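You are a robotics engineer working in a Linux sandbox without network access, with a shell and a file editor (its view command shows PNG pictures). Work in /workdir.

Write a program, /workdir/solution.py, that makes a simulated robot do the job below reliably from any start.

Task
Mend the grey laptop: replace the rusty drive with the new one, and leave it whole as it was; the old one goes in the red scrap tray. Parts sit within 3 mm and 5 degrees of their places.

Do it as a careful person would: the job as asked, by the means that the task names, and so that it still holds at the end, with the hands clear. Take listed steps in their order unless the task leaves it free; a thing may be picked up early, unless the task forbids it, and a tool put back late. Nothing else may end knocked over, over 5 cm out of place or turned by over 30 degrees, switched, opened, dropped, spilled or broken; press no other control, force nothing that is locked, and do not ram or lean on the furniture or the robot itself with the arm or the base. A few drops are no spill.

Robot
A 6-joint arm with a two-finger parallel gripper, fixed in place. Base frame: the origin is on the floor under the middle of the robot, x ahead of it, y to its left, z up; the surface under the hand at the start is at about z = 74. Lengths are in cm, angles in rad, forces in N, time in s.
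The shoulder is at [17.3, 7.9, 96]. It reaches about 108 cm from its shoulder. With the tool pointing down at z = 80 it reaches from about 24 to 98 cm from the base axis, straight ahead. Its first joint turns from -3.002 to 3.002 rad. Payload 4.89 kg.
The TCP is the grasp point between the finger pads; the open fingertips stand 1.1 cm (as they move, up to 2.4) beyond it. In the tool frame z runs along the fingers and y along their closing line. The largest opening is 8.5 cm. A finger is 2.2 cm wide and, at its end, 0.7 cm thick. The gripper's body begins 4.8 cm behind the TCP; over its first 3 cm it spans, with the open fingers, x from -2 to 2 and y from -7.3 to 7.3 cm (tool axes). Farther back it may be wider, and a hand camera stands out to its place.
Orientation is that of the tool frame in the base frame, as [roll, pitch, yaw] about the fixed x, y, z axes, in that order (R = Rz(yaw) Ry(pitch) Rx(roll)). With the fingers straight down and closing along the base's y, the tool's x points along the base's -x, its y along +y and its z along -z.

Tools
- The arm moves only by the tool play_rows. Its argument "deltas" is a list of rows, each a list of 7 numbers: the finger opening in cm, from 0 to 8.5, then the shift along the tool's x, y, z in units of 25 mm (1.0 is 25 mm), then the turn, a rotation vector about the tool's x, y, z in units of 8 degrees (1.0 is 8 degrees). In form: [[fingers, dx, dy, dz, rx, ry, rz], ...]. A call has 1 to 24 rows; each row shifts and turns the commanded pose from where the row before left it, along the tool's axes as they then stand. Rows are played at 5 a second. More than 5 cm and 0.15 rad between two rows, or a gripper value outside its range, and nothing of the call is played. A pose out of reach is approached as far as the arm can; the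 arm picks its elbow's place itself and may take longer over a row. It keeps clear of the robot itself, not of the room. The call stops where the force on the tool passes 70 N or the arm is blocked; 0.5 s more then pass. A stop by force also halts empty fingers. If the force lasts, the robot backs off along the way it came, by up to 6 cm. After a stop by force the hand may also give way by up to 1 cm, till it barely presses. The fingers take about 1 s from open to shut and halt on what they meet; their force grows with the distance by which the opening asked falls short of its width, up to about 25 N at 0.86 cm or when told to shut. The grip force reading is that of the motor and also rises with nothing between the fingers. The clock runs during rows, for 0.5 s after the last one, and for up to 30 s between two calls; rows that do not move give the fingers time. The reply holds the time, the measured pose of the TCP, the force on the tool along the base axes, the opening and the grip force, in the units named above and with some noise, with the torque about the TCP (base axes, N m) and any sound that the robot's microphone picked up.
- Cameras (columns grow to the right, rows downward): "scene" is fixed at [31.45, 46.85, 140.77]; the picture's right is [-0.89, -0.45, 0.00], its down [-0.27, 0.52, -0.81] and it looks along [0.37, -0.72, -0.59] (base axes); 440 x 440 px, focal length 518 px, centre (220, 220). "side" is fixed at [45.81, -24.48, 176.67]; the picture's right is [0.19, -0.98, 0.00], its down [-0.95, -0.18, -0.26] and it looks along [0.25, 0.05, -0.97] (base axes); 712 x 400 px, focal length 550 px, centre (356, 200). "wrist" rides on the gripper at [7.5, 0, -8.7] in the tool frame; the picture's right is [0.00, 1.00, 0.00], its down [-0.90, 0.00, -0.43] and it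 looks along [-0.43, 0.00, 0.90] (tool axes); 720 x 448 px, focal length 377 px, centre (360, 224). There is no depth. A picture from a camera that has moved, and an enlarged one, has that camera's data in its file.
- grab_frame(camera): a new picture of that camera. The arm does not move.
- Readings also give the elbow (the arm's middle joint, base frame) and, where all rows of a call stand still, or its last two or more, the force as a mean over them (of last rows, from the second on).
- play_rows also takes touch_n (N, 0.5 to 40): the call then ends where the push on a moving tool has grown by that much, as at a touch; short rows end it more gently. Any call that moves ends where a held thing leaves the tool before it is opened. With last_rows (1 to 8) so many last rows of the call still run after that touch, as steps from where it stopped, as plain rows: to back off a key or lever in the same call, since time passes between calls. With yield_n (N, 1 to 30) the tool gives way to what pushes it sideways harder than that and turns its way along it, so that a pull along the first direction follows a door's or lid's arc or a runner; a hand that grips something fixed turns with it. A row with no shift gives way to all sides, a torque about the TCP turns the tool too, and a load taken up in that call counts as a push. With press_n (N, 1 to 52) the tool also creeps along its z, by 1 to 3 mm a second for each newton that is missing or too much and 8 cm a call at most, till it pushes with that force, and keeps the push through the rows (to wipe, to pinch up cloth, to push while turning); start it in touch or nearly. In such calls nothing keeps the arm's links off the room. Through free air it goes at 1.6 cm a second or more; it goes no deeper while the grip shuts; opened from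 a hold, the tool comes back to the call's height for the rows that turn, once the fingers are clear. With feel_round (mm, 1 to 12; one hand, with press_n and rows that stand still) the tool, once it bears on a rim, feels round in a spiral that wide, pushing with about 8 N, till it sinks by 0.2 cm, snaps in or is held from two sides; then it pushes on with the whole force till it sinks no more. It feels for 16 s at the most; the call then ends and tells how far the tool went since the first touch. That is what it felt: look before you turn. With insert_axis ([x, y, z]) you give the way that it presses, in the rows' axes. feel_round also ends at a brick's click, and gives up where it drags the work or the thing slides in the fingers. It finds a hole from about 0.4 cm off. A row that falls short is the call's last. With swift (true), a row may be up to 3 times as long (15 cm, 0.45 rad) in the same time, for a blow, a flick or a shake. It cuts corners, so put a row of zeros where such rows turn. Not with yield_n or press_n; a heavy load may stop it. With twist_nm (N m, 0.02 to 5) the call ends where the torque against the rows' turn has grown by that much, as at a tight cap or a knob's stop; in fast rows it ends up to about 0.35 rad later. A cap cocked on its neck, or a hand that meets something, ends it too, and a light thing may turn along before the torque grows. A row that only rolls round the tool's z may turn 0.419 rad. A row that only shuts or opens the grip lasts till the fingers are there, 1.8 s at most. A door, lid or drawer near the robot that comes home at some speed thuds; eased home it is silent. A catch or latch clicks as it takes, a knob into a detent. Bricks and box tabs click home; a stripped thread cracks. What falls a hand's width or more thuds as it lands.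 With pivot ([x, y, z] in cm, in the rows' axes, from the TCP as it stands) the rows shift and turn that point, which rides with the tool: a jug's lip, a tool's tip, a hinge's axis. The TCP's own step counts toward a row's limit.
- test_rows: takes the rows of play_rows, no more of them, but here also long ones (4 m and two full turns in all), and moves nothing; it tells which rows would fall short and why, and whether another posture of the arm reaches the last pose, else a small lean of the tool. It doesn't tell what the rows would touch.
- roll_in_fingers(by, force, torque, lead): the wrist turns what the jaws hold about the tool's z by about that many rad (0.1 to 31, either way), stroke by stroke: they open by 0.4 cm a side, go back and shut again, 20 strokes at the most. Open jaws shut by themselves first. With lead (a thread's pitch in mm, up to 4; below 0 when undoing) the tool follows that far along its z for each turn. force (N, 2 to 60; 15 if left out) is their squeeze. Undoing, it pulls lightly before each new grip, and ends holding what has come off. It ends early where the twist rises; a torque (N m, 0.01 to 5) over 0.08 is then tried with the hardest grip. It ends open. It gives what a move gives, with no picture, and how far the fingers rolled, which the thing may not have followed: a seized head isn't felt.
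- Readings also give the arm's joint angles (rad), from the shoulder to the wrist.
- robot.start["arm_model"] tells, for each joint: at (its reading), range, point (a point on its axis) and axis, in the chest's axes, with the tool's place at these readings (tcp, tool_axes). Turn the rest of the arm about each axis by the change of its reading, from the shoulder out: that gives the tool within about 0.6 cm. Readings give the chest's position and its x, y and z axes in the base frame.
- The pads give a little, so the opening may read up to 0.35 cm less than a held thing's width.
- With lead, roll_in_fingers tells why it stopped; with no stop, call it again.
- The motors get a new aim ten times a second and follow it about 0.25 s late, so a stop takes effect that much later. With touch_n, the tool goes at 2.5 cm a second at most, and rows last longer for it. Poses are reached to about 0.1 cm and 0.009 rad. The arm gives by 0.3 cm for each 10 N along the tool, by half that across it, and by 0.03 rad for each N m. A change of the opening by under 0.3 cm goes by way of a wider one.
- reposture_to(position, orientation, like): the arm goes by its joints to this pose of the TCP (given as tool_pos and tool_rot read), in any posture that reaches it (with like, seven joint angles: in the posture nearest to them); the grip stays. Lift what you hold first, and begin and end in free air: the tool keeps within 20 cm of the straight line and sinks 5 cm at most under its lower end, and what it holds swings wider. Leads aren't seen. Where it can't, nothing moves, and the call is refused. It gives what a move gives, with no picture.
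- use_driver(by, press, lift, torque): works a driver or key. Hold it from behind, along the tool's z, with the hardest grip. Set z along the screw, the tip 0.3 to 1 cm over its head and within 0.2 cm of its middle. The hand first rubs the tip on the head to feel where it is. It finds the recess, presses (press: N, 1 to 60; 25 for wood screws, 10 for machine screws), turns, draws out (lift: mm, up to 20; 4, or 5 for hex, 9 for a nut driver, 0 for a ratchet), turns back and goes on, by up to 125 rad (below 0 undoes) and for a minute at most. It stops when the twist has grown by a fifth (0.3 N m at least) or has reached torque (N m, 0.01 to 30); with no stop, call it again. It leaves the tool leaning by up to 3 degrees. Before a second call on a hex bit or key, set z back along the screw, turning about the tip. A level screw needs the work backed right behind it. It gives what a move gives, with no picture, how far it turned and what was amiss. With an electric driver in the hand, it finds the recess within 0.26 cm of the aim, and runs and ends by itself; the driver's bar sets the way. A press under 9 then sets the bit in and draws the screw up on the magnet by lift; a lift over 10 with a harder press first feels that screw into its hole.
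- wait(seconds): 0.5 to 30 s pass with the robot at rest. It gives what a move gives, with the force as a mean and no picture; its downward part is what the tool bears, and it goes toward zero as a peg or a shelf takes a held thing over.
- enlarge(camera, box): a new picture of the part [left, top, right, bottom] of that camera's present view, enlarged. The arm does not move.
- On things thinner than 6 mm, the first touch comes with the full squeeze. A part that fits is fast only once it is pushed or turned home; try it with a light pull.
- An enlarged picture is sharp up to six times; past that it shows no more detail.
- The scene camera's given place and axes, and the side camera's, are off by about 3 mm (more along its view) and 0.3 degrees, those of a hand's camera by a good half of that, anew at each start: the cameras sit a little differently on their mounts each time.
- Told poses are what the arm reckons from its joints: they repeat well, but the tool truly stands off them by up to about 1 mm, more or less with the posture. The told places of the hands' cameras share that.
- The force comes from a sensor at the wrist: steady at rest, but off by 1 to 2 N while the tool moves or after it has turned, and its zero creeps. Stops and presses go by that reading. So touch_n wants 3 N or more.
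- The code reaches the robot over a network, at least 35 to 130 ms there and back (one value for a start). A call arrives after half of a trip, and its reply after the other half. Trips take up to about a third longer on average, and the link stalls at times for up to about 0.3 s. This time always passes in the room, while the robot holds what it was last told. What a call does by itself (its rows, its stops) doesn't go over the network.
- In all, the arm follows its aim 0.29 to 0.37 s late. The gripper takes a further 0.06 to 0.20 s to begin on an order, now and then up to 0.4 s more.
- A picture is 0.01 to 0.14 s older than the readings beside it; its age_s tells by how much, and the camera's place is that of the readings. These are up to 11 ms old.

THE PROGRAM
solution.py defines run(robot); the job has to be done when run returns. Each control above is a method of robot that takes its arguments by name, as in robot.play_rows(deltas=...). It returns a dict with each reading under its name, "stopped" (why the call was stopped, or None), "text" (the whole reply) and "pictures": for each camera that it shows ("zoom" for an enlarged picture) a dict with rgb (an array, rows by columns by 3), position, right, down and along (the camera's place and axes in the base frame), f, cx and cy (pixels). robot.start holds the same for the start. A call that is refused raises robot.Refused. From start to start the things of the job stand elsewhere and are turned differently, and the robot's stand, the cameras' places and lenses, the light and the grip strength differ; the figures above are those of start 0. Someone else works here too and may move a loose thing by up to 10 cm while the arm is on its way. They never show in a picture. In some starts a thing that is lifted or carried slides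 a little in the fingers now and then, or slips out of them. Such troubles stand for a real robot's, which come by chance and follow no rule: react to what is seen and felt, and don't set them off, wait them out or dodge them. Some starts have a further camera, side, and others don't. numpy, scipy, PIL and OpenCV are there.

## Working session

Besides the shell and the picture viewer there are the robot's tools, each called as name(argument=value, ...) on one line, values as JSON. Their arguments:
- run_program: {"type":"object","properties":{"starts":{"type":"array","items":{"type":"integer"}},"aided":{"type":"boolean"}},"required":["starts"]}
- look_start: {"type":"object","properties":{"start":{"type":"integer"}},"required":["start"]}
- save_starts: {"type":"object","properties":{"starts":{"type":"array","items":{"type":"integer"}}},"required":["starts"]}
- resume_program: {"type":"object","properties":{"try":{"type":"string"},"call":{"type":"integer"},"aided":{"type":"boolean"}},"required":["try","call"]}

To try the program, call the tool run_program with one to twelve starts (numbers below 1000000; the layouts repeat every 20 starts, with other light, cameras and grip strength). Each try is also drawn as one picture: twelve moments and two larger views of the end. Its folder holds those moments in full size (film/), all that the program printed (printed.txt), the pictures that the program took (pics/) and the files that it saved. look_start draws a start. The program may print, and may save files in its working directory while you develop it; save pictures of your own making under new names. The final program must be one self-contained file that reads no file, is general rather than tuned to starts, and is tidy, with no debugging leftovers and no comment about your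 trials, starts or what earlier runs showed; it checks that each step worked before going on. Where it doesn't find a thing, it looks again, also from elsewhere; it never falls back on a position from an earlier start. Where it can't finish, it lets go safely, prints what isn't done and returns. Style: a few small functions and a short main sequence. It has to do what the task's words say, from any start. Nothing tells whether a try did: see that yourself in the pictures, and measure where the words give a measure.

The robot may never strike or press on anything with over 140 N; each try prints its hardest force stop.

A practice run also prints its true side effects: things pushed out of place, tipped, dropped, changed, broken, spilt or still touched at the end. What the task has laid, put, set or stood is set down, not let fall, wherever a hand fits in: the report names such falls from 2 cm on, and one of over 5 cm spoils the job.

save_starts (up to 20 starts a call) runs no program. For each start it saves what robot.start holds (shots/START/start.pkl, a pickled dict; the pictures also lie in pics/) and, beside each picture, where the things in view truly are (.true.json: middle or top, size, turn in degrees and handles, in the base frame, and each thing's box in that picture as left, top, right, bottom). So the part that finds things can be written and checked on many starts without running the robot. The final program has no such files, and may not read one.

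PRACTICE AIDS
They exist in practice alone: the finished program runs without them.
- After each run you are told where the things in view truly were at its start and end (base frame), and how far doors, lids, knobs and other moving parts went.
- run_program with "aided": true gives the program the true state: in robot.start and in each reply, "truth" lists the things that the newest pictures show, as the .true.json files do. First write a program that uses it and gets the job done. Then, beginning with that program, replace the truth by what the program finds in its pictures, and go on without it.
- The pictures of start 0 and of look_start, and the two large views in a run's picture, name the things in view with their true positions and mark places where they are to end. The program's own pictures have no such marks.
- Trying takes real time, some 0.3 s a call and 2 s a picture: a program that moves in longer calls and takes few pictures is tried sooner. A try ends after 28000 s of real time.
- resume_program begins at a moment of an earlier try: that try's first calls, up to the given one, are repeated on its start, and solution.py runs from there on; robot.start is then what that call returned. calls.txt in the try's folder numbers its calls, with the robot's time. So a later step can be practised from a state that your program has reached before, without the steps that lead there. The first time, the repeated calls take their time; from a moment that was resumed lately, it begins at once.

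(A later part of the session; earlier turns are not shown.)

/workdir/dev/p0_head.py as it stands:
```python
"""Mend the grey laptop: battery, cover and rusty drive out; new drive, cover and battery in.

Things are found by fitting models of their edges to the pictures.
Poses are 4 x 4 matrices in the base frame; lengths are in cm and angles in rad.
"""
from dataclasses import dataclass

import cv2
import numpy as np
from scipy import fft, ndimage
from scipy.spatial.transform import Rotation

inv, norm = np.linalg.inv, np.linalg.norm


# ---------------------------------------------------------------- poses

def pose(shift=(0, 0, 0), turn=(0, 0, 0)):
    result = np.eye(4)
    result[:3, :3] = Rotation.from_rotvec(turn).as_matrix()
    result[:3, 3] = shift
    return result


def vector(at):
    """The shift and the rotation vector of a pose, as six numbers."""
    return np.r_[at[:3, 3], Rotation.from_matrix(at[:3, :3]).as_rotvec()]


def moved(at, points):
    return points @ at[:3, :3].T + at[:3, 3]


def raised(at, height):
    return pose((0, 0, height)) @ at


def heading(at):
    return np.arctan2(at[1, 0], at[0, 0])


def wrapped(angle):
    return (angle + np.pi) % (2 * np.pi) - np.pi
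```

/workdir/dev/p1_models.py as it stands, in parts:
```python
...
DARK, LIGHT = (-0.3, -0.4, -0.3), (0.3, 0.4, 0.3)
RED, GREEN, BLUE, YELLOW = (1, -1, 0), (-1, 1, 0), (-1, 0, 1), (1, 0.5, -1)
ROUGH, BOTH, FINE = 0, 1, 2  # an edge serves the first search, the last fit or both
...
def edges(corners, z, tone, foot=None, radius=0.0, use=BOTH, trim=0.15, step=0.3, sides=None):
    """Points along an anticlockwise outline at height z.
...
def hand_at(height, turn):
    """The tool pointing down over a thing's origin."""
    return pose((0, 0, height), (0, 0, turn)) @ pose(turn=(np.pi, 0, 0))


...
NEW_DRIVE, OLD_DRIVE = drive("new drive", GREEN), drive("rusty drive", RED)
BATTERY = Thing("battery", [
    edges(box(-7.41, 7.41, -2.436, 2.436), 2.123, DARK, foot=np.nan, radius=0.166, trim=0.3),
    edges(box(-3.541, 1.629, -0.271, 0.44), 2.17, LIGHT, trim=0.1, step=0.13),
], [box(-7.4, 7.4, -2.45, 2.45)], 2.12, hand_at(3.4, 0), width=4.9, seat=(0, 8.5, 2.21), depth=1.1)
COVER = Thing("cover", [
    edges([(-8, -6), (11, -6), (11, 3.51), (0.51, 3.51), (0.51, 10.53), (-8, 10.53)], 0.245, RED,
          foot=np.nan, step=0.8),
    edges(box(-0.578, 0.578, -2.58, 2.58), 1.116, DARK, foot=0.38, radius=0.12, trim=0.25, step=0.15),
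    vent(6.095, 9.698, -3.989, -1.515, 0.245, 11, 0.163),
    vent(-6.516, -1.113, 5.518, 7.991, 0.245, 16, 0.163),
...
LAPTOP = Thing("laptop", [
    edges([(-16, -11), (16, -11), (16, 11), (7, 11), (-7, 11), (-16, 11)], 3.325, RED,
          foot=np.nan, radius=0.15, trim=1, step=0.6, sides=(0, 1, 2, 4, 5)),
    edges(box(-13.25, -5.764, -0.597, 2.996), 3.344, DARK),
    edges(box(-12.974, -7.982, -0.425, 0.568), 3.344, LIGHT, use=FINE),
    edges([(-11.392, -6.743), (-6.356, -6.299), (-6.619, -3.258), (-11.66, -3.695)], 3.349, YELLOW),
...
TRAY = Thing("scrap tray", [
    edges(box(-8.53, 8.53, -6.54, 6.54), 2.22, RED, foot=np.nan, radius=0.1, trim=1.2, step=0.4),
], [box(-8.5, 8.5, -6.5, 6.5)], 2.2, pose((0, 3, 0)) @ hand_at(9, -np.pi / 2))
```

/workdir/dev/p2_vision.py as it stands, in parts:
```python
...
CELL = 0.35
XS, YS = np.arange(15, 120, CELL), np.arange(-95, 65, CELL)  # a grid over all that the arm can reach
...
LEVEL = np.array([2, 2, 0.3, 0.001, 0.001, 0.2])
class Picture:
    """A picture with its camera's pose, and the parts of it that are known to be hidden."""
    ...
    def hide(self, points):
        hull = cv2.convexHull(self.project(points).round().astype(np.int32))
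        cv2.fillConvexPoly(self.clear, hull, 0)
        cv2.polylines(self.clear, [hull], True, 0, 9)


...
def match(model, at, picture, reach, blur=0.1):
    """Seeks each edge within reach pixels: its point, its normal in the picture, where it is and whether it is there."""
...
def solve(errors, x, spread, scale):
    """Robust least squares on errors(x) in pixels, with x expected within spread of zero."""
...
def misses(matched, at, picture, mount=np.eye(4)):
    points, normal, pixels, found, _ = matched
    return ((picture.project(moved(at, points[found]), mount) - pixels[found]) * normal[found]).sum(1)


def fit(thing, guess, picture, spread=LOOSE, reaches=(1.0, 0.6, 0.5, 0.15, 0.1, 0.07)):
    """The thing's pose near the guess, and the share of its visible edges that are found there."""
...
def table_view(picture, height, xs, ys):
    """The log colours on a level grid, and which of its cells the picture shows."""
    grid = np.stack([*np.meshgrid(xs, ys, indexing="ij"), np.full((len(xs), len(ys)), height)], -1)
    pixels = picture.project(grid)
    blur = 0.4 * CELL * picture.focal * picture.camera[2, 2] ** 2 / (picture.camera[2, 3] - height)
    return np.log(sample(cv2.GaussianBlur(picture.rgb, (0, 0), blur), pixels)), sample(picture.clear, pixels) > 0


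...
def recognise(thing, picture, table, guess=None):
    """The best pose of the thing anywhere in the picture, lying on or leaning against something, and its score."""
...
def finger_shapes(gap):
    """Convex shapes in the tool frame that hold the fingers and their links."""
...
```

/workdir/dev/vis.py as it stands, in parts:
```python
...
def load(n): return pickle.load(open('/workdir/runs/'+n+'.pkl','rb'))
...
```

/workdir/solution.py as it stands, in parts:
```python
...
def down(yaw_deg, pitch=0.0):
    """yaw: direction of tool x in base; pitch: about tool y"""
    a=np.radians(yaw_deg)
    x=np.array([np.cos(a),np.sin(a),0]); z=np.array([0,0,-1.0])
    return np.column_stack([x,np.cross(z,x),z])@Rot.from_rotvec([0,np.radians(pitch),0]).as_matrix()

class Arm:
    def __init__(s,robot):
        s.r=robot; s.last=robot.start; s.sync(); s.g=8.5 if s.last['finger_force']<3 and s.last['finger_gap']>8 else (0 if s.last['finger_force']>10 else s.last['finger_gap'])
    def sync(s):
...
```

```bash
cd /workdir/dev; sed -i 's/^from dataclasses/import re\nfrom dataclasses/' p0_head.py; cat > p3_arm.py <<'E'
# ---------------------------------------------------------------- the arm

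ROW_UNITS = np.r_[[2.5] * 3, [np.radians(8)] * 3]
BASE_AXIS = np.array([6.0, 0, 0])
ROLL_LIMIT = 3.0  # of the last joint


class Trouble(Exception):
    """A step has not worked."""


def outward(at):
    """The level direction and distance of a pose from the first joint."""
    line = (at[:3, 3] - BASE_AXIS) * [1, 1, 0]
    return line / norm(line), norm(line)


def swing_and_roll(tool):
    """About the angles of the first and the last joint when the tool points down."""
    way, distance = outward(tool @ pose((0, 0, -24)))
    swing = np.arctan2(way[1], way[0]) - np.arcsin(min(1, 13.3 / distance))
    return swing, wrapped(swing + np.pi - heading(tool))


def turned(tool, turn):
    """The tool turned about base axes through a point just beyond its fingertips."""
    pivot = pose(moved(tool, np.array([0, 0, 3.0])))
    return pivot @ pose(turn=turn) @ inv(pivot) @ tool


def reachable(tool):
    """The pose, leaning outward and rolled back as far as the arm needs it."""
    way, distance = outward(tool)
    lean = (distance - 10.7 - np.sqrt(81.3 ** 2 - (tool[2, 3] - 72) ** 2)) / 21
    tool = turned(tool, np.clip(lean, 0, 0.7) * np.cross(way, [0, 0, 1]))
    roll = swing_and_roll(tool)[1]
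    return turned(tool, (0, 0, roll - np.clip(roll, -ROLL_LIMIT, ROLL_LIMIT)))


def path(start, goal, step):
    """Poses on the straight line to the goal, turning the way round that the last joint allows."""
    swing, roll = np.subtract(swing_and_roll(goal), swing_and_roll(start))
    spin, shift = swing - roll, goal[:3, 3] - start[:3, 3]
    lean = vector(inv(start) @ pose(turn=(0, 0, -spin)) @ goal)[3:]
    count = int(max(norm(shift) / step, (abs(spin) + norm(lean)) / 0.13)) + 1
    axes = pose(turn=vector(start)[3:])
    return [pose(start[:3, 3] + t * shift, (0, 0, t * spin)) @ axes @ pose(turn=t * lean)
            for t in np.linspace(0, 1, count + 1)]


class Arm:
    """The robot, what it holds and what it knows about the things on the table."""

    def __init__(self, robot):
        self.robot, self.reading = robot, robot.start
        self.aim, self.opening = self.tool, 8.5
        self.mount = np.eye(4)  # the wrist camera's true pose against its told one
        self.load, self.in_hand, self.clicked = None, None, False
        self.table, self.known = 74.0, {}

    @property
    def tool(self):
        return pose(self.reading["tool_pos"], Rotation.from_euler("xyz", self.reading["tool_rot"]).as_rotvec())

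    def play(self, rows, **options):
        self.reading = self.robot.play_rows(deltas=[[self.opening, *map(float, row)] for row in rows], **options)
        for sound in re.findall("snap|click|pop", str(self.reading.get("heard"))):
            self.clicked = sound != "pop"
        if self.reading["stopped"]:
            self.aim = self.tool
        if self.load and (self.reading["finger_gap"] < self.load.width - 0.4
                          or "left the tool" in str(self.reading["stopped"])):
            name, self.load = self.load.name, None
            raise Trouble(f"the {name} slipped out of the fingers")

    def move(self, goal, step=3.0, touch=None):
        """Goes straight to the goal, step cm a row; False if it met a push of touch N on the way."""
        poses = path(self.aim, reachable(goal), step)
        rows = [vector(inv(a) @ b) / ROW_UNITS for a, b in zip(poses, poses[1:])] + [np.zeros(6)] * 2
        self.aim = poses[-1]
        for i in range(0, len(rows), 24):
            self.play(rows[i:i + 24], **({"touch_n": touch} if touch else {}))
            if self.reading["stopped"] and not touch:
                raise Trouble(f"the arm {self.reading['stopped']}")
            if self.reading["stopped"]:
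                return False
        return True

    def glide(self, goal, step=3.0):
        """A move through free air, after which the tool's place tells where the arm is really aiming."""
        self.move(goal, step)
        error = vector(inv(self.aim) @ self.tool)
        error *= 0.3 if norm(error[:3]) < 0.15 and norm(error[3:]) < 0.015 else 1
        self.aim = self.aim @ pose(error[:3], error[3:])

    def rise(self, height, step=1.5):
        """Straight up, if the TCP is lower than that over the table."""
        if self.aim[2, 3] < self.table + height - 0.2:
            self.glide(raised(self.aim, self.table + height - self.aim[2, 3]), step)

    def set_fingers(self, opening):
        self.opening = float(opening)
        self.play([np.zeros(6)])

    def look(self):
        """A wrist picture with the fingers and their load masked; it also tells how the load sits now."""
        picture = Picture(self.robot.grab_frame(camera="wrist")["pictures"]["wrist"], self.mount)
        for shape in finger_shapes(self.reading["finger_gap"]):
            picture.hide(moved(self.tool, shape))
        if self.load:
            self.in_hand = inv(self.tool) @ held_pose(self.load, self.tool, self.in_hand, picture)
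            for block in self.load.blocks:
                picture.hide(moved(self.tool @ self.in_hand, block))
        return picture


E
cat >> p2_vision.py <<'E'
def held_pose(part, tool, in_hand, picture):
    """Where a gripped part is; the pads leave it free to slide and turn in their own plane only."""
    axes = abs(part.grip[:3, :3])
    spread = np.r_[axes @ [0.5, 0.05, 0.5], axes @ [0.02, 0.2, 0.004]]
    at, score = fit(part, tool @ in_hand, picture, spread)
    if score < 0.5:
        starts = [tool @ pose((x, 0, 2.5), (0, turn, 0)) @ pose((0, 0, -2.3)) @ inv(part.grip)
                  for x in (-1, 0, 1) for turn in (-0.3, -0.12, 0, 0.12, 0.3)]
        at, score = max([(at, score + 0.05)] + [fit(part, start, picture, spread) for start in starts],
                        key=lambda result: result[1])
    if score < 0.3:
        raise Trouble(f"the {part.name} does not show properly in the fingers")
    return at


E
cat > p4_task.py <<'E'
# ---------------------------------------------------------------- finding things

CARRY = 4.9  # a carried part's height over the table: just clear of the laptop's feet
LOOKOUTS = ((52, 8), (55, -45), (78, -15))


def levelled(at, height=None):
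    return pose((*at[:2, 3], at[2, 3] if height is None else height), (0, 0, heading(at)))


def tilt(at):
    return np.arccos(min(1, at[2, 2]))


def carrying(arm, at):
    """The tool's pose that holds the load level over a place."""
    return levelled(at, arm.table + CARRY) @ inv(arm.in_hand)


def travel(arm, goal):
    """Up out of the things first, then over to the goal."""
    if arm.load:
        lowest = moved(arm.tool @ arm.in_hand, arm.load.corners)[:, 2].min()
        arm.rise(CARRY + arm.tool[2, 3] - lowest, step=0.6)
    else:
        arm.rise(8.5)
    arm.glide(goal, step=2.5 if arm.load else 4.0)


def overview(arm, x, y, height):
    travel(arm, pose((x, y, arm.table)) @ hand_at(height, np.pi) @ pose(turn=(0, 0.3, 0)))
    return arm.look()


def wide_views(arm, near=None):
    """Pictures of more and more of the table."""
    if near is not None and not arm.load:
        arm.opening = 8.5
        yield overview(arm, min(near[0, 3], 82), near[1, 3], 22)
    yield Picture(arm.robot.grab_frame(camera="scene")["pictures"]["scene"])
    for x, y in LOOKOUTS:
        arm.opening = 0.0 if arm.load else 8.5
        yield overview(arm, x, y, 36)


def sightings(arm, thing):
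    """Where the thing was last, then where wider views seem to show it."""
    if thing in arm.known:
        yield arm.known[thing]
    for picture in wide_views(arm, arm.known.get(thing)):
        at, score = recognise(thing, picture, arm.table)
        if score > 0.4:
            yield at


def locate(arm, thing, place=None):
    """Finds a thing and ends above it, or with the load above a place in it. Gives its pose and the picture."""
    for at in sightings(arm, thing):
        for _ in range(3):
            if thing is TRAY and at[1, 0] > 0:
                at = at @ pose(turn=(0, 0, np.pi))
            if not arm.load:
                arm.opening = thing.width + 2.0 if thing.seat else 8.5
            travel(arm, carrying(arm, at @ place) if arm.load else raised(levelled(at) @ thing.grip, 6))
            picture = arm.look()
            guess, (at, score) = at, recognise(thing, picture, arm.table, at)
            if score < 0.5:
                break
            if thing is TRAY and at[1, 0] > 0:
                at = at @ pose(turn=(0, 0, np.pi))
            if norm(at[:3, 3] - guess[:3, 3]) < 1 and abs(wrapped(heading(at) - heading(guess))) < 0.1:
                if tilt(at) < 0.035 or not thing.seat:
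                    at, _ = fit(thing, levelled(at), picture, LEVEL, reaches=(0.15, 0.1, 0.07))
                arm.known[thing] = at
                return at, picture
    raise Trouble(f"the {thing.name} is not to be seen")


def calibrate(arm):
    """Works out how the wrist camera sits on its mount, from views of the laptop from several sides."""
    laptop, first = locate(arm, LAPTOP)
    pictures = [first]
    for turn, pitch in ((-1.2, 0.0), (0, 0.6), (1.2, 0.0)):
        travel(arm, laptop @ pose((0, -3, 0)) @ hand_at(16, turn - np.pi / 2) @ pose((3 - 10 * pitch, 0, 0), (0, pitch, 0)))
        pictures.append(arm.look())
    model = LAPTOP.model[LAPTOP.model["use"] != ROUGH]
    matches = [match(model, fit(LAPTOP, laptop, picture)[0], picture, 1.5) for picture in pictures]

    def errors(x):
        at, mount = laptop @ pose(x[:3], x[3:6]), pose(x[6:9], x[9:])
        return np.concatenate([misses(matched, at, picture, mount) for matched, picture in zip(matches, pictures)])

    x = np.zeros(12)
    for scale in (5, 1, 0.4):
        x = solve(errors, x, np.r_[LEVEL, [0.2] * 3, [0.004] * 3], scale)
    if np.percentile(abs(errors(x)), 85) > 1:
        raise Trouble("the views of the laptop do not agree")
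    arm.mount = arm.mount @ pose(x[6:9], x[9:])
    arm.known[LAPTOP] = levelled(laptop @ pose(x[:3], x[3:6]))
    arm.table = arm.known[LAPTOP][2, 3]


def free_place(arm, part):
    """A pose for the part on bare table, in easy reach and well away from other things and the edge."""
    laptop = arm.known[LAPTOP]
    x, y = np.meshgrid(XS, YS, indexing="ij")
    handy = (abs(np.hypot(x, y) - 60) < 22) & (x < laptop[0, 3] + 5)
    outline = np.concatenate([edges(corners, 0, DARK, trim=0, step=1.5)["point"] for corners in part.boxes])
    cells = (np.r_[outline, outline / 2] @ laptop[:2, :3].T / CELL).round().astype(int)
    bare = np.zeros(x.shape, bool)
    for count, picture in enumerate(wide_views(arm)):
        colour, shown = table_view(picture, arm.table, XS, YS)
        bare |= shown & (colour @ GREEN > 0.22) & (colour[..., 1] > colour[..., 2])
        distance = ndimage.distance_transform_edt(ndimage.binary_opening(bare, iterations=4)) * CELL
        room = handy * np.min([np.roll(distance, -cell, (0, 1)) for cell in cells], axis=0)
        merit = np.minimum(room, 7) - 0.06 * np.hypot(x - laptop[0, 3], y - laptop[1, 3])
        best = np.unravel_index(np.where(room > 1.5, merit, -np.inf).argmax(), x.shape)
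        if count and room[best] > 6 - 1.5 * count:
            return pose((x[best], y[best], arm.table), (0, 0, heading(laptop)))
    raise Trouble(f"there is no room on the table for the {part.name}")


# ---------------------------------------------------------------- handling parts

def pick(arm, part):
    """Grips the part wherever it is, draws it gently up and checks that it has come along."""
    if arm.load is part:
        return
    at, _ = locate(arm, part)
    grip = at @ part.grip
    arm.glide(grip @ pose((0, 0, -4)), step=1.5)
    if not arm.move(grip, step=0.35, touch=6) and norm(arm.tool[:3, 3] - grip[:3, 3]) > 0.35:
        raise Trouble(f"the fingers met something on the way to the {part.name}")
    arm.set_fingers(0)
    if abs(arm.reading["finger_gap"] - part.width) > 0.35:
        raise Trouble(f"the fingers missed the {part.name}")
    arm.load, arm.in_hand = part, inv(part.grip)
    arm.move(arm.aim @ pose((0, 0, -1.5)), step=0.3)
    arm.rise(max(CARRY, at[2, 3] - arm.table + 1.5) + part.grip[2, 3], step=0.6)
    arm.look()


def release(arm):
    """Opens the fingers where they are and backs out."""
    if arm.load:
        arm.known[arm.load], arm.load = arm.tool @ arm.in_hand, None
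    arm.set_fingers(min(8.5, arm.reading["finger_gap"] + 1.5))
    arm.glide(arm.aim @ pose((0, 0, -3)), step=1.0)


def set_down(arm, at):
    """Lowers the load until it bears on what is under it, and lets go there."""
    goal = at @ inv(arm.in_hand)
    if arm.move(raised(goal, 0.8), step=0.45, touch=5):
        arm.move(raised(goal, -0.5), step=0.15, touch=3.5)
    if arm.tool[2, 3] > goal[2, 3] + 0.7:
        raise Trouble(f"something is in the way under the {arm.load.name}")
    release(arm)


def align(arm, goal):
    """The arm ignores tiny steps, so it comes in anew until the load's corners happen to stand true."""
    corners = moved(arm.in_hand, arm.load.corners)
    wanted = moved(reachable(goal), corners)
    arm.glide(goal, step=0.6)
    for attempt in range(12):
        error = (moved(arm.tool, corners) - wanted) @ goal[:3, :2]
        if abs(error).max() < 0.035 + 0.003 * attempt:
            return
        way = 2.4 * attempt
        arm.move(goal @ pose((0.25 * np.cos(way), 0.25 * np.sin(way), -0.2), (0, 0, 0.025 * np.cos(1.3 * way))))
        arm.glide(goal)


def push_home(arm, home):
    """Lowers the load into its seat and presses it; False if it catches on the rim or gives no click."""
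    part, goal = arm.load, home @ inv(arm.in_hand)
    align(arm, raised(goal, part.depth + 0.45))
    arm.clicked = False
    arm.move(raised(arm.aim, -part.depth - 0.6), step=0.12, touch=3.5)
    height = arm.tool[2, 3] - goal[2, 3]
    if arm.clicked or height < max(part.depth - 0.3, 0.17):
        arm.move(raised(arm.aim, -max(height, 0) - 0.4), step=0.15)
        arm.move(raised(arm.aim, arm.tool[2, 3] - arm.aim[2, 3] - 0.08))
    return arm.clicked


def check_seated(arm, part):
    at, picture = locate(arm, part)
    laptop, score = fit(LAPTOP, levelled(at @ inv(pose(part.seat)), arm.table), picture, LEVEL)
    error = norm(moved(at, part.corners) - moved(laptop @ pose(part.seat), part.corners), axis=1).max()
    if score < 0.4 or error > 0.22:
        raise Trouble(f"the {part.name} does not sit in its place")
    arm.known[LAPTOP] = laptop


# ---------------------------------------------------------------- the job

def lay_aside(arm, part):
    place = free_place(arm, part)
    pick(arm, part)
    travel(arm, carrying(arm, place))
    arm.look()
    set_down(arm, place)


def scrap(arm, part):
    middle = pose((0, 0, 0.4))
    if not arm.load:
        locate(arm, TRAY)
    pick(arm, part)
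    tray, _ = locate(arm, TRAY, middle)
    set_down(arm, levelled(tray, arm.table) @ middle)
    at, picture = locate(arm, part)
    tray, score = fit(TRAY, tray, picture, LEVEL)
    if score < 0.4 or (abs(moved(inv(tray) @ at, part.corners)) > (8.3, 6.3, 1.2)).any():
        raise Trouble(f"the {part.name} does not lie in the tray")


def install(arm, part):
    pick(arm, part)
    for x, y in ((0, 0), (0, 0), (0.05, 0.05), (-0.05, -0.05), (0.05, -0.05), (-0.05, 0.05)):
        laptop, _ = locate(arm, LAPTOP, pose(part.seat))
        if push_home(arm, laptop @ pose(part.seat) @ pose((x, y, 0))):
            release(arm)
            return check_seated(arm, part)
    lay_aside(arm, part)
    raise Trouble(f"the {part.name} does not click in")


def attempt(arm, step, *things):
    """Does a step, starting it anew from what is then seen whenever it goes wrong."""
    for tries_left in reversed(range(6)):
        try:
            return step(arm, *things)
        except Trouble as trouble:
            if not tries_left:
                raise
            print(f"Trying again: {trouble}.")
            if not arm.load:
                release(arm)


def run(robot):
    arm = Arm(robot)
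    steps = [(lay_aside, BATTERY), (lay_aside, COVER), (scrap, OLD_DRIVE),
             (install, NEW_DRIVE), (install, COVER), (install, BATTERY)]
    try:
        attempt(arm, calibrate)
        for part in (BATTERY, COVER, OLD_DRIVE):
            arm.known[part] = arm.known[LAPTOP] @ pose(part.seat)
        while steps:
            attempt(arm, *steps[0])
            steps.pop(0)
        print("The laptop is mended and the rusty drive is in the scrap tray.")
    except (Trouble, robot.Refused) as trouble:
        print(f"Stopped, as {trouble}. Not done:", ", ".join(f"{step.__name__} the {part.name}" for step, part in steps))
    arm.rise(20)
E
cat > dbg.py <<'E'


# ---- development logging
import pickle as _pk, time as _time
_log = open('log.txt', 'w')
def _P(*a): print(*a, file=_log, flush=True)
def _f(T): return ' '.join('%5.1f' % v for v in vector(T) * [10, 10, 10, 1e3, 1e3, 1e3])
def _g(T): return '%s h%.1f t%.1f' % (T[:3, 3].round(2), np.degrees(heading(T)), np.degrees(tilt(T)))
_A = []
def _wrap(name, before=None, after=None):
    fn = globals()[name]
    def w(*a, **k):
        if before: before(*a, **k)
        r = fn(*a, **k)
        if after: after(r, *a, **k)
        return r
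    w.__name__ = name
    globals()[name] = w
class _R:
    def __init__(s, r): s.r = r; s.start = r.start; s.Refused = r.Refused; s.n = 0; s.prev = {}
    def __getattr__(s, k):
        def c(**kw):
            r = getattr(s.r, k)(**kw); s.n += 1
            if k == 'play_rows' and (r['stopped'] or r.get('heard') or 'reach' in r['text'] or norm(r['force']) > 8):
                _P('   #%d t%.0f' % (s.n, r['time']), r['tool_pos'], 'F', r['force'], 'gap', r['finger_gap'], str(r['stopped'])[:45], r.get('heard') or '', 'REACH' if 'reach' in r['text'] else '')
            if k == 'grab_frame':
                a = _A[0]; sh = dict(r['pictures'][kw['camera']])
                sh['jpg'] = cv2.imencode('.jpg', np.asarray(sh.pop('rgb'), np.uint8)[..., ::-1], [1, 97, cv2.IMWRITE_JPEG_SAMPLING_FACTOR, cv2.IMWRITE_JPEG_SAMPLING_FACTOR_444])[1]
                _S[s.n] = dict(sh, cam=kw['camera'], tool=a.tool, gap=a.reading['finger_gap'], mount=a.mount, load=a.load and a.load.name, in_hand=a.in_hand, table=a.table, truth=r.get('truth'))
            return r
        return c
_S = {}
_init = Arm.__init__
def _i(s, robot): _init(s, _R(robot)); _A.append(s)
Arm.__init__ = _i
def _n(): return '#%d t%.0f' % (_A[0].robot.n, _A[0].reading['time'])
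_wrap('recognise', after=lambda r, th, *a: _P('  ', _n(), 'see', th.name, '%.2f' % r[1], _g(r[0]) if r[0] is not None else None))
_wrap('held_pose', after=lambda r, p, tool, ih, pic: _P('  ', _n(), 'held', p.name, _f(p.grip @ inv(tool) @ r), '%.2f' % fit(p, r, pic, np.ones(6) * 1e-4, (0.07,))[1]))
_wrap('calibrate', after=lambda r, a: _P('mount', _f(a.mount), 'laptop', _g(a.known[LAPTOP])))
_wrap('free_place', after=lambda r, *a: _P('   free', _g(r)))
_wrap('align', before=lambda a, g: _A.append(a.robot.n), after=lambda r, a, g: _P('  ', _n(), 'aligned in', a.robot.n - _A[-1], _f(inv(reachable(g) @ a.in_hand) @ a.tool @ a.in_hand)))
_wrap('push_home', after=lambda r, a, h: _P('  ', _n(), 'PUSH', a.load.name, r, _f(inv(h) @ a.tool @ a.in_hand)))
for _k in ('lay_aside', 'scrap', 'install', 'pick'):
    _wrap(_k, before=lambda a, p, _k=_k: _P(_n(), _k, p.name))
_print = print
def print(*a, **k):
    _print(*a, **k)
    if 'file' not in k: _print('!!', _n(), *a, file=_log, flush=True)
_run = run
def run(robot):
    try: _run(robot)
    finally: _pk.dump(_S, open('shots.pkl', 'wb'))
E
cat > mk.sh <<'E'
cd /workdir/dev; cat p0_head.py p1_models.py p2_vision.py p3_arm.py p4_task.py > core.py
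if [ "$1" = final ]; then cp core.py ../solution.py; else cat core.py dbg.py $1 > ../solution.py; fi
python3 -c "import core"
E
bash mk.sh
```

```text
(no output)
```

run_program(starts=[0,2,3])

```text
start 0: the program ran to its end; ended at 252 s after 144 calls; force stops 0; side effects: none; picture: runs/008_start0/film.png
truly, at the start (base frame, cm): grey laptop middle [63.4, -21.8, 76.1], turned -99.0 degrees; new drive middle [82.0, -41.7, 74.9], turned -90.0 degrees; grey bay cover middle [60.8, -27.0, 77.6], turned -99.0 degrees; slim battery middle [71.7, -23.1, 77.3], turned -99.0 degrees; rusty drive middle [56.8, -29.7, 76.1], turned -99.0 degrees; scrap top [72.3, 6.0, 74.4], turned -90.0 degrees; small memory module middle [64.2, -22.2, 75.6], turned -99.0 degrees; small memory module middle [67.6, -22.7, 75.6], turned -99.0 degrees
truly, at the end (base frame, cm): grey laptop middle [63.4, -21.8, 76.1], turned -99.0 degrees; new drive middle [56.7, -29.7, 76.1], turned -99.0 degrees; grey bay cover middle [60.7, -27.0, 77.6], turned -99.0 degrees; slim battery middle [71.7, -23.1, 77.3], turned -99.0 degrees; rusty drive middle [72.1, 6.0, 75.3], turned -90.0 degrees; scrap top [72.3, 6.0, 74.4], turned -90.0 degrees; small memory module middle [67.5, -22.7, 75.6], turned -99.0 degrees; small memory module middle [64.1, -22.2, 75.6], turned -99.0 degrees; leaflet middle [103.1, -27.9, 87.3], turned -78.0 degrees; red scrap tray middle [72.3, 6.0, 75.1], turned -90.0 degrees
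The laptop is mended and the rusty drive is in the scrap tray.

start 2: the program ran to its end; ended at 379 s after 201 calls; force stops 0; side effects: none; picture: runs/008_start2/film.png
truly, at the start (base frame, cm): grey laptop middle [63.1, -16.0, 76.1], turned -93.0 degrees; new drive middle [58.6, -42.9, 74.9], turned -71.0 degrees; grey bay cover middle [61.0, -21.4, 77.6], turned -93.0 degrees; slim battery middle [71.5, -16.5, 77.3], turned -93.0 degrees; rusty drive middle [57.3, -24.5, 76.1], turned -93.0 degrees; scrap top [72.3, 16.0, 74.4], turned -90.0 degrees
truly, at the end (base frame, cm): grey laptop middle [63.1, -16.0, 76.1], turned -93.0 degrees; new drive middle [57.2, -24.5, 76.1], turned -93.0 degrees; grey bay cover middle [60.9, -21.4, 77.6], turned -93.0 degrees; slim battery middle [71.5, -16.5, 77.3], turned -93.0 degrees; rusty drive middle [72.3, 16.0, 75.3], turned -90.0 degrees; scrap top [72.3, 16.0, 74.4], turned -90.0 degrees; small memory module middle [67.3, -16.5, 75.6], turned -93.0 degrees; small memory module middle [63.9, -16.3, 75.6], turned -93.0 degrees; leaflet middle [102.6, -10.0, 87.3], turned -72.0 degrees; red scrap tray middle [72.3, 16.0, 75.1], turned -90.0 degrees
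Trying again: the rusty drive slipped out of the fingers.
Trying again: something is in the way under the rusty drive.
The laptop is mended and the rusty drive is in the scrap tray.

start 3: the program ran to its end; ended at 1384 s after 804 calls; force stops 0; side effects: none; picture: runs/008_start3/film.png
truly, at the start (base frame, cm): grey laptop middle [87.3, -24.1, 76.1], turned -102.0 degrees; new drive middle [60.0, -40.9, 74.9], turned 59.0 degrees; grey bay cover middle [84.3, -29.1, 77.6], turned -102.0 degrees; slim battery middle [95.5, -25.8, 77.3], turned -102.0 degrees; rusty drive middle [80.2, -31.6, 76.1], turned -102.0 degrees; scrap top [82.3, 6.0, 74.4], turned -90.0 degrees
truly, at the end (base frame, cm): grey laptop middle [86.9, -24.0, 76.1], turned -103.0 degrees; new drive middle [79.8, -31.4, 76.1], turned -103.0 degrees; grey bay cover middle [83.9, -29.0, 77.6], turned -103.0 degrees; slim battery middle [66.1, -22.4, 75.1], turned -103.0 degrees; rusty drive middle [60.1, -3.4, 74.9], turned -103.0 degrees; scrap top [82.3, 6.0, 74.4], turned -90.0 degrees; small memory module middle [91.0, -25.2, 75.6], turned -103.0 degrees; red scrap tray middle [82.3, 6.0, 75.1], turned -90.0 degrees
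Trying again: the fingers missed the new drive.
Trying again: the new drive does not click in.
Trying again: the new drive does not click in.
Trying again: the battery does not click in.
Trying again: the battery does not click in.
Trying again: the battery does not click in.
Trying again: the battery does not click in.
Trying again: the battery does not click in.
Stopped, as the battery does not click in. Not done: install the battery
```

```bash
cd /workdir; cat runs/008_start0/log.txt
```

```text
   #1 t0 see laptop 0.98 [ 63.68 -21.69  74.49] h-99.0 t0.4
   #3 t4 see laptop 0.98 [ 63.12 -21.9   74.04] h-98.8 t0.1
mount   0.3   0.8   0.9  -2.1  -1.1   0.8 laptop [ 63.29 -21.92  74.01] h-98.9 t0.0
#9 t16 lay_aside battery
   free [49.3   6.85 74.01] h-98.9 t0.0
#12 t19 pick battery
   #14 t23 see battery 0.88 [ 71.64 -23.17  76.18] h-98.8 t0.5
   #18 t33 [71.73, -23.17, 81.0] F [0.3, -0.4, -1.9] gap 4.88 None pop 
   #20 t35 held battery  -0.0  -0.8  -0.0  11.6  -5.3  -2.9 0.80
   #22 t39 held battery  -0.0  -0.7  -0.4  11.9  -9.0  -2.9 0.44
   #24 t45 [49.44, 6.93, 77.49] F [-0.5, -0.1, -1.8] gap 4.88 stopped in row 8: the force on the tool chang  
#26 t48 lay_aside cover
   free [ 59.45 -52.65  74.01] h-98.9 t0.0
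#32 t57 pick cover
   #34 t60 see cover 0.70 [ 58.7  -25.25  77.12] h-98.9 t0.0
   #38 t70 [58.69, -25.36, 81.43] F [-0.1, 0.4, -1.1] gap 1.21 None pop 
   #40 t71 held cover   0.5  -0.1   0.5  -0.8   0.2  -1.2 0.70
   #42 t75 held cover   0.7   0.1  -0.1   3.2  -1.9  -1.6 0.92
   #44 t80 [59.36, -52.58, 76.84] F [-0.4, -0.3, -0.7] gap 1.21 stopped in row 8: the force on the tool chang  
#46 t83 scrap rusty drive
   #47 t83 see scrap tray 0.90 [72.79  6.13 74.16] h89.8 t0.6
   #50 t90 see scrap tray 0.93 [72.25  5.97 74.  ] h89.9 t0.1
#50 t90 pick rusty drive
   #52 t93 see rusty drive 0.93 [ 56.74 -29.79  75.18] h-98.9 t0.8
   #56 t102 [56.76, -29.74, 80.09] F [0.2, 0.1, -1.9] gap 1.0 None pop 
   #58 t104 held rusty drive   0.5   0.1  -0.4  12.1  -7.0   0.3 0.78
   #60 t108 held rusty drive   0.6  -0.2  -0.4  11.0  -5.2  -0.4 0.80
   #60 t108 see scrap tray 0.50 [71.98  5.95 73.97] h90.0 t0.2
   #62 t114 [72.11, 6.05, 77.83] F [-0.2, 0.0, 0.8] gap 1.0 stopped in row 8: the force on the tool chang  
   #67 t120 see rusty drive 0.88 [72.07  6.01 74.36] h-90.1 t0.3
#67 t120 install new drive
#67 t120 pick new drive
   #68 t120 see new drive 0.71 [72.78  6.01 75.02] h-88.8 t6.2
   #70 t123 see new drive 0.46 [72.29  6.01 74.45] h-90.0 t14.7
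   #72 t128 see new drive 0.49 [71.23  5.84 76.52] h-90.4 t6.7
   #74 t132 see new drive 0.48 [71.95  5.88 75.32] h-90.4 t8.6
   #76 t137 see new drive 0.94 [ 81.67 -41.94  74.48] h-89.3 t1.7
   #78 t141 see new drive 0.93 [ 81.98 -41.84  74.03] h-89.6 t0.3
   #84 t152 held new drive   0.1   0.3  -0.8   3.7  -2.5  -0.3 0.88
   #86 t156 held new drive   0.6   0.7  -0.9   4.9  -2.9  -0.9 0.83
   #86 t156 see laptop 0.91 [ 63.29 -21.9   73.96] h-98.9 t0.2
   #89 t161 aligned in 3  -0.0  -0.1   0.4  -0.1   2.9  -3.9
   #90 t164 [56.7, -29.72, 78.67] F [0.3, 1.0, -3.2] gap 1.0 stopped in row 13: the force on the tool chan snap 
   #92 t167 PUSH new drive True  -0.2  -0.0   0.6   1.9   2.9  -3.9
   #97 t173 see new drive 0.93 [ 56.72 -29.78  75.22] h-98.9 t0.4
#97 t173 install cover
#97 t173 pick cover
   #99 t176 see cover 0.95 [ 59.35 -52.63  74.02] h-99.3 t0.2
   #105 t187 held cover   0.9   0.2  -0.9   0.3  -5.2  -0.1 0.93
   #107 t191 held cover   0.8   0.1  -0.6   2.1  -2.3  -0.7 0.72
   #107 t191 see laptop 0.92 [ 63.26 -21.89  74.03] h-98.9 t0.1
   #110 t195 aligned in 3  -0.1  -0.1  -0.4   4.3  -3.4  -1.0
   #111 t198 [58.69, -25.14, 79.95] F [-0.9, 0.1, -1.2] gap 1.21 stopped in row 9: the force on the tool chang snap 
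   #113 t201 PUSH cover True  -0.0   0.1  -0.2   2.3  -2.2  -1.0
   #117 t205 see cover 0.69 [ 58.67 -25.19  77.12] h-99.1 t0.2
#117 t205 install battery
#117 t205 pick battery
   #119 t210 see battery 0.88 [49.32  6.96 73.97] h-98.9 t0.5
   #125 t222 held battery  -0.3  -0.8  -0.9   8.2  -2.8   2.2 0.88
   #127 t226 held battery  -0.6  -0.6  -1.3   2.6  -2.8   2.8 0.60
   #127 t226 see laptop 0.73 [ 63.26 -21.85  73.98] h-99.0 t0.3
   #136 t239 aligned in 9  -0.3   0.3  -0.3   1.0  -0.8   0.7
   #137 t241 [71.71, -23.19, 80.4] F [-0.1, -0.3, -1.5] gap 4.91 stopped in row 10: the force on the tool chan  
   #138 t244 [71.75, -23.23, 79.7] F [0.7, 2.4, 7.3] gap 4.91 None snap 
   #139 t245 PUSH battery True  -0.1   0.4   0.0   4.2  -2.8   0.7
   #143 t249 see battery 0.88 [ 71.67 -23.19  76.2 ] h-99.0 t0.2
!! #143 t249 The laptop is mended and the rusty drive is in the scrap tray.
```

```bash
cd /workdir/dev; ls; cat mk.sh; cat p0_head.py; cat p1_models.py
```

```text
Q.json
a.py
b.py
ba.pkl
ba.py
c.py
core.py
data.py
dbg.py
e1.py
e2.py
e3.py
e4.py
e5.py
e6.py
lib.py
m_scene_0.png
m_scene_12.png
m_side_0.png
m_side_12.png
m_wrist_0.png
m_wrist_12.png
mk.sh
models0.py
mont.py
p0_head.py
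p1_models.py
p2_vision.py
p3_arm.py
p4_task.py
t1.py
t2.py
v.png
vis.py
cd /workdir/dev; cat p0_head.py p1_models.py p2_vision.py p3_arm.py p4_task.py > core.py
if [ "$1" = final ]; then cp core.py ../solution.py; else cat core.py dbg.py $1 > ../solution.py; fi
python3 -c "import core"
"""Mend the grey laptop: battery, cover and rusty drive out; new drive, cover and battery in.

Things are found by fitting models of their edges to the pictures.
Poses are 4 x 4 matrices in the base frame; lengths are in cm and angles in rad.
"""
import re
from dataclasses import dataclass

import cv2
import numpy as np
from scipy import fft, ndimage
from scipy.spatial.transform import Rotation

inv, norm = np.linalg.inv, np.linalg.norm


# ---------------------------------------------------------------- poses

def pose(shift=(0, 0, 0), turn=(0, 0, 0)):
    result = np.eye(4)
    result[:3, :3] = Rotation.from_rotvec(turn).as_matrix()
    result[:3, 3] = shift
    return result


def vector(at):
    """The shift and the rotation vector of a pose, as six numbers."""
    return np.r_[at[:3, 3], Rotation.from_matrix(at[:3, :3]).as_rotvec()]


def moved(at, points):
    return points @ at[:3, :3].T + at[:3, 3]


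def raised(at, height):
    return pose((0, 0, height)) @ at


def heading(at):
    return np.arctan2(at[1, 0], at[0, 0])


def wrapped(angle):
    return (angle + np.pi) % (2 * np.pi) - np.pi


# ---------------------------------------------------------------- models of the things

# How the inside of an edge differs from its outside, as weights on log(red, green, blue).
DARK, LIGHT = (-0.3, -0.4, -0.3), (0.3, 0.4, 0.3)
RED, GREEN, BLUE, YELLOW = (1, -1, 0), (-1, 1, 0), (-1, 0, 1), (1, 0.5, -1)
ROUGH, BOTH, FINE = 0, 1, 2  # an edge serves the first search, the last fit or both
EDGE = [("point", float, 3), ("normal", float, 3), ("tone", float, 3),
        ("foot", float), ("radius", float), ("use", int)]


def box(x0, x1, y0, y1):
    return np.array([(x0, y0), (x1, y0), (x1, y1), (x0, y1)], float)


def edges(corners, z, tone, foot=None, radius=0.0, use=BOTH, trim=0.15, step=0.3, sides=None):
    """Points along an anticlockwise outline at height z.

    Where a wall faces the camera its edge shows at the height foot (nan: nowhere);
    radius is that of a rounded edge, and trim keeps the points away from the corners.
    """
    corners, rows = np.array(corners, float), []
    for i in sides or range(len(corners)):
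        start, run = corners[i], corners[(i + 1) % len(corners)] - corners[i]
        length = norm(run) - 2 * trim
        out = np.array([run[1], -run[0], 0]) / norm(run)
        count = max(1, round(length / step))
        for along in trim + (np.arange(count) + 0.5) * length / count:
            point = np.r_[start + run * along / norm(run), z - radius] - radius * out
            rows.append((point, out, tone, z if foot is None else foot, radius, use))
    return np.array(rows, EDGE)


def hole(x, y, z):
    angles = np.arange(8) * np.pi / 4
    return edges(np.c_[x + 0.26 * np.cos(angles), y + 0.26 * np.sin(angles)], z, DARK, trim=0)


def vent(x0, x1, y0, y1, z, count, width):
    """A row of slots, which looks like one dark patch from afar."""
    slots = [edges(box(x - width / 2, x + width / 2, y0, y1), z, DARK, use=FINE, trim=0, step=1.3)
             for x in np.linspace(x0, x1, count)]
    return np.concatenate(slots + [edges(box(x0 - width, x1 + width, y0, y1), z, DARK, use=ROUGH, step=0.4)])


def hand_at(height, turn):
    """The tool pointing down over a thing's origin."""
    return pose((0, 0, height), (0, 0, turn)) @ pose(turn=(np.pi, 0, 0))


@dataclass(eq=False)
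class Thing:
    """A thing's frame has its origin on its underside, below the place where it is gripped."""
    name: str
    marks: list
    boxes: list  # its footprint
    top: float
    grip: np.ndarray  # the tool's pose when it holds the thing
    width: float = 0.0  # between the fingers
    seat: tuple = None  # its place in the laptop's frame
    depth: float = 0.0  # from the rim of its seat down to the seat

    def __post_init__(self):
        self.model = np.concatenate(self.marks)
        self.blocks = [np.array([(x, y, z) for x, y in corners for z in (0, self.top)]) for corners in self.boxes]
        self.corners = np.concatenate(self.blocks)[::2]


def drive(name, label_tone):
    body = box(-4.94, 4.94, -3.63, 3.63)
    return Thing(name, [
        edges(body, 0.8, (0.5, 0, 0.5), foot=np.nan, trim=0.4, step=0.5),
        edges(box(-0.476, 0.476, -1.877, 1.877), 1.725, DARK, foot=0.88, radius=0.03, step=0.2),
        edges(box(-5, -4.31, -1.984, 1.984), 0.76, BLUE, step=0.15, sides=(0, 1, 2)),
        edges(box(1.225, 4.58, 0.891, 2.671), 0.75, label_tone, step=0.2),
    ], [body], 0.8, hand_at(3.37, -np.pi / 2), width=1.0, seat=(8.8, -5.25, 1.2), depth=0.75)


NEW_DRIVE, OLD_DRIVE = drive("new drive", GREEN), drive("rusty drive", RED)
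BATTERY = Thing("battery", [
    edges(box(-7.41, 7.41, -2.436, 2.436), 2.123, DARK, foot=np.nan, radius=0.166, trim=0.3),
    edges(box(-3.541, 1.629, -0.271, 0.44), 2.17, LIGHT, trim=0.1, step=0.13),
], [box(-7.4, 7.4, -2.45, 2.45)], 2.12, hand_at(3.4, 0), width=4.9, seat=(0, 8.5, 2.21), depth=1.1)
COVER = Thing("cover", [
    edges([(-8, -6), (11, -6), (11, 3.51), (0.51, 3.51), (0.51, 10.53), (-8, 10.53)], 0.245, RED,
          foot=np.nan, step=0.8),
    edges(box(-0.578, 0.578, -2.58, 2.58), 1.116, DARK, foot=0.38, radius=0.12, trim=0.25, step=0.15),
    vent(6.095, 9.698, -3.989, -1.515, 0.245, 11, 0.163),
    vent(-6.516, -1.113, 5.518, 7.991, 0.245, 16, 0.163),
], [box(-8, 11, -6, 3.5), box(-8, 0.5, -6, 10.5)], 0.24, hand_at(2.8, -np.pi / 2),
    width=1.2, seat=(4, -4, 3.08), depth=0.24)
LAPTOP = Thing("laptop", [
    edges([(-16, -11), (16, -11), (16, 11), (7, 11), (-7, 11), (-16, 11)], 3.325, RED,
          foot=np.nan, radius=0.15, trim=1, step=0.6, sides=(0, 1, 2, 4, 5)),
    edges(box(-13.25, -5.764, -0.597, 2.996), 3.344, DARK),
    edges(box(-12.974, -7.982, -0.425, 0.568), 3.344, LIGHT, use=FINE),
    edges([(-11.392, -6.743), (-6.356, -6.299), (-6.619, -3.258), (-11.66, -3.695)], 3.349, YELLOW),
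    *[hole(x, y, 3.325) for x, y in ((-15, -10), (-5.5, -10), (-5.5, 5), (6, 1), (-15, 10.2), (15, 10.2))],
    vent(9.105, 14.151, 1.222, 4.994, 3.325, 13, 0.178),
    vent(-14.41, -8.947, 6.219, 9.493, 3.325, 14, 0.178),
], [box(-16, 16, -11, 11)], 3.32, pose((0, -4, 0)) @ hand_at(14, -np.pi / 2))
TRAY = Thing("scrap tray", [
    edges(box(-8.53, 8.53, -6.54, 6.54), 2.22, RED, foot=np.nan, radius=0.1, trim=1.2, step=0.4),
], [box(-8.5, 8.5, -6.5, 6.5)], 2.2, pose((0, 3, 0)) @ hand_at(9, -np.pi / 2))
```

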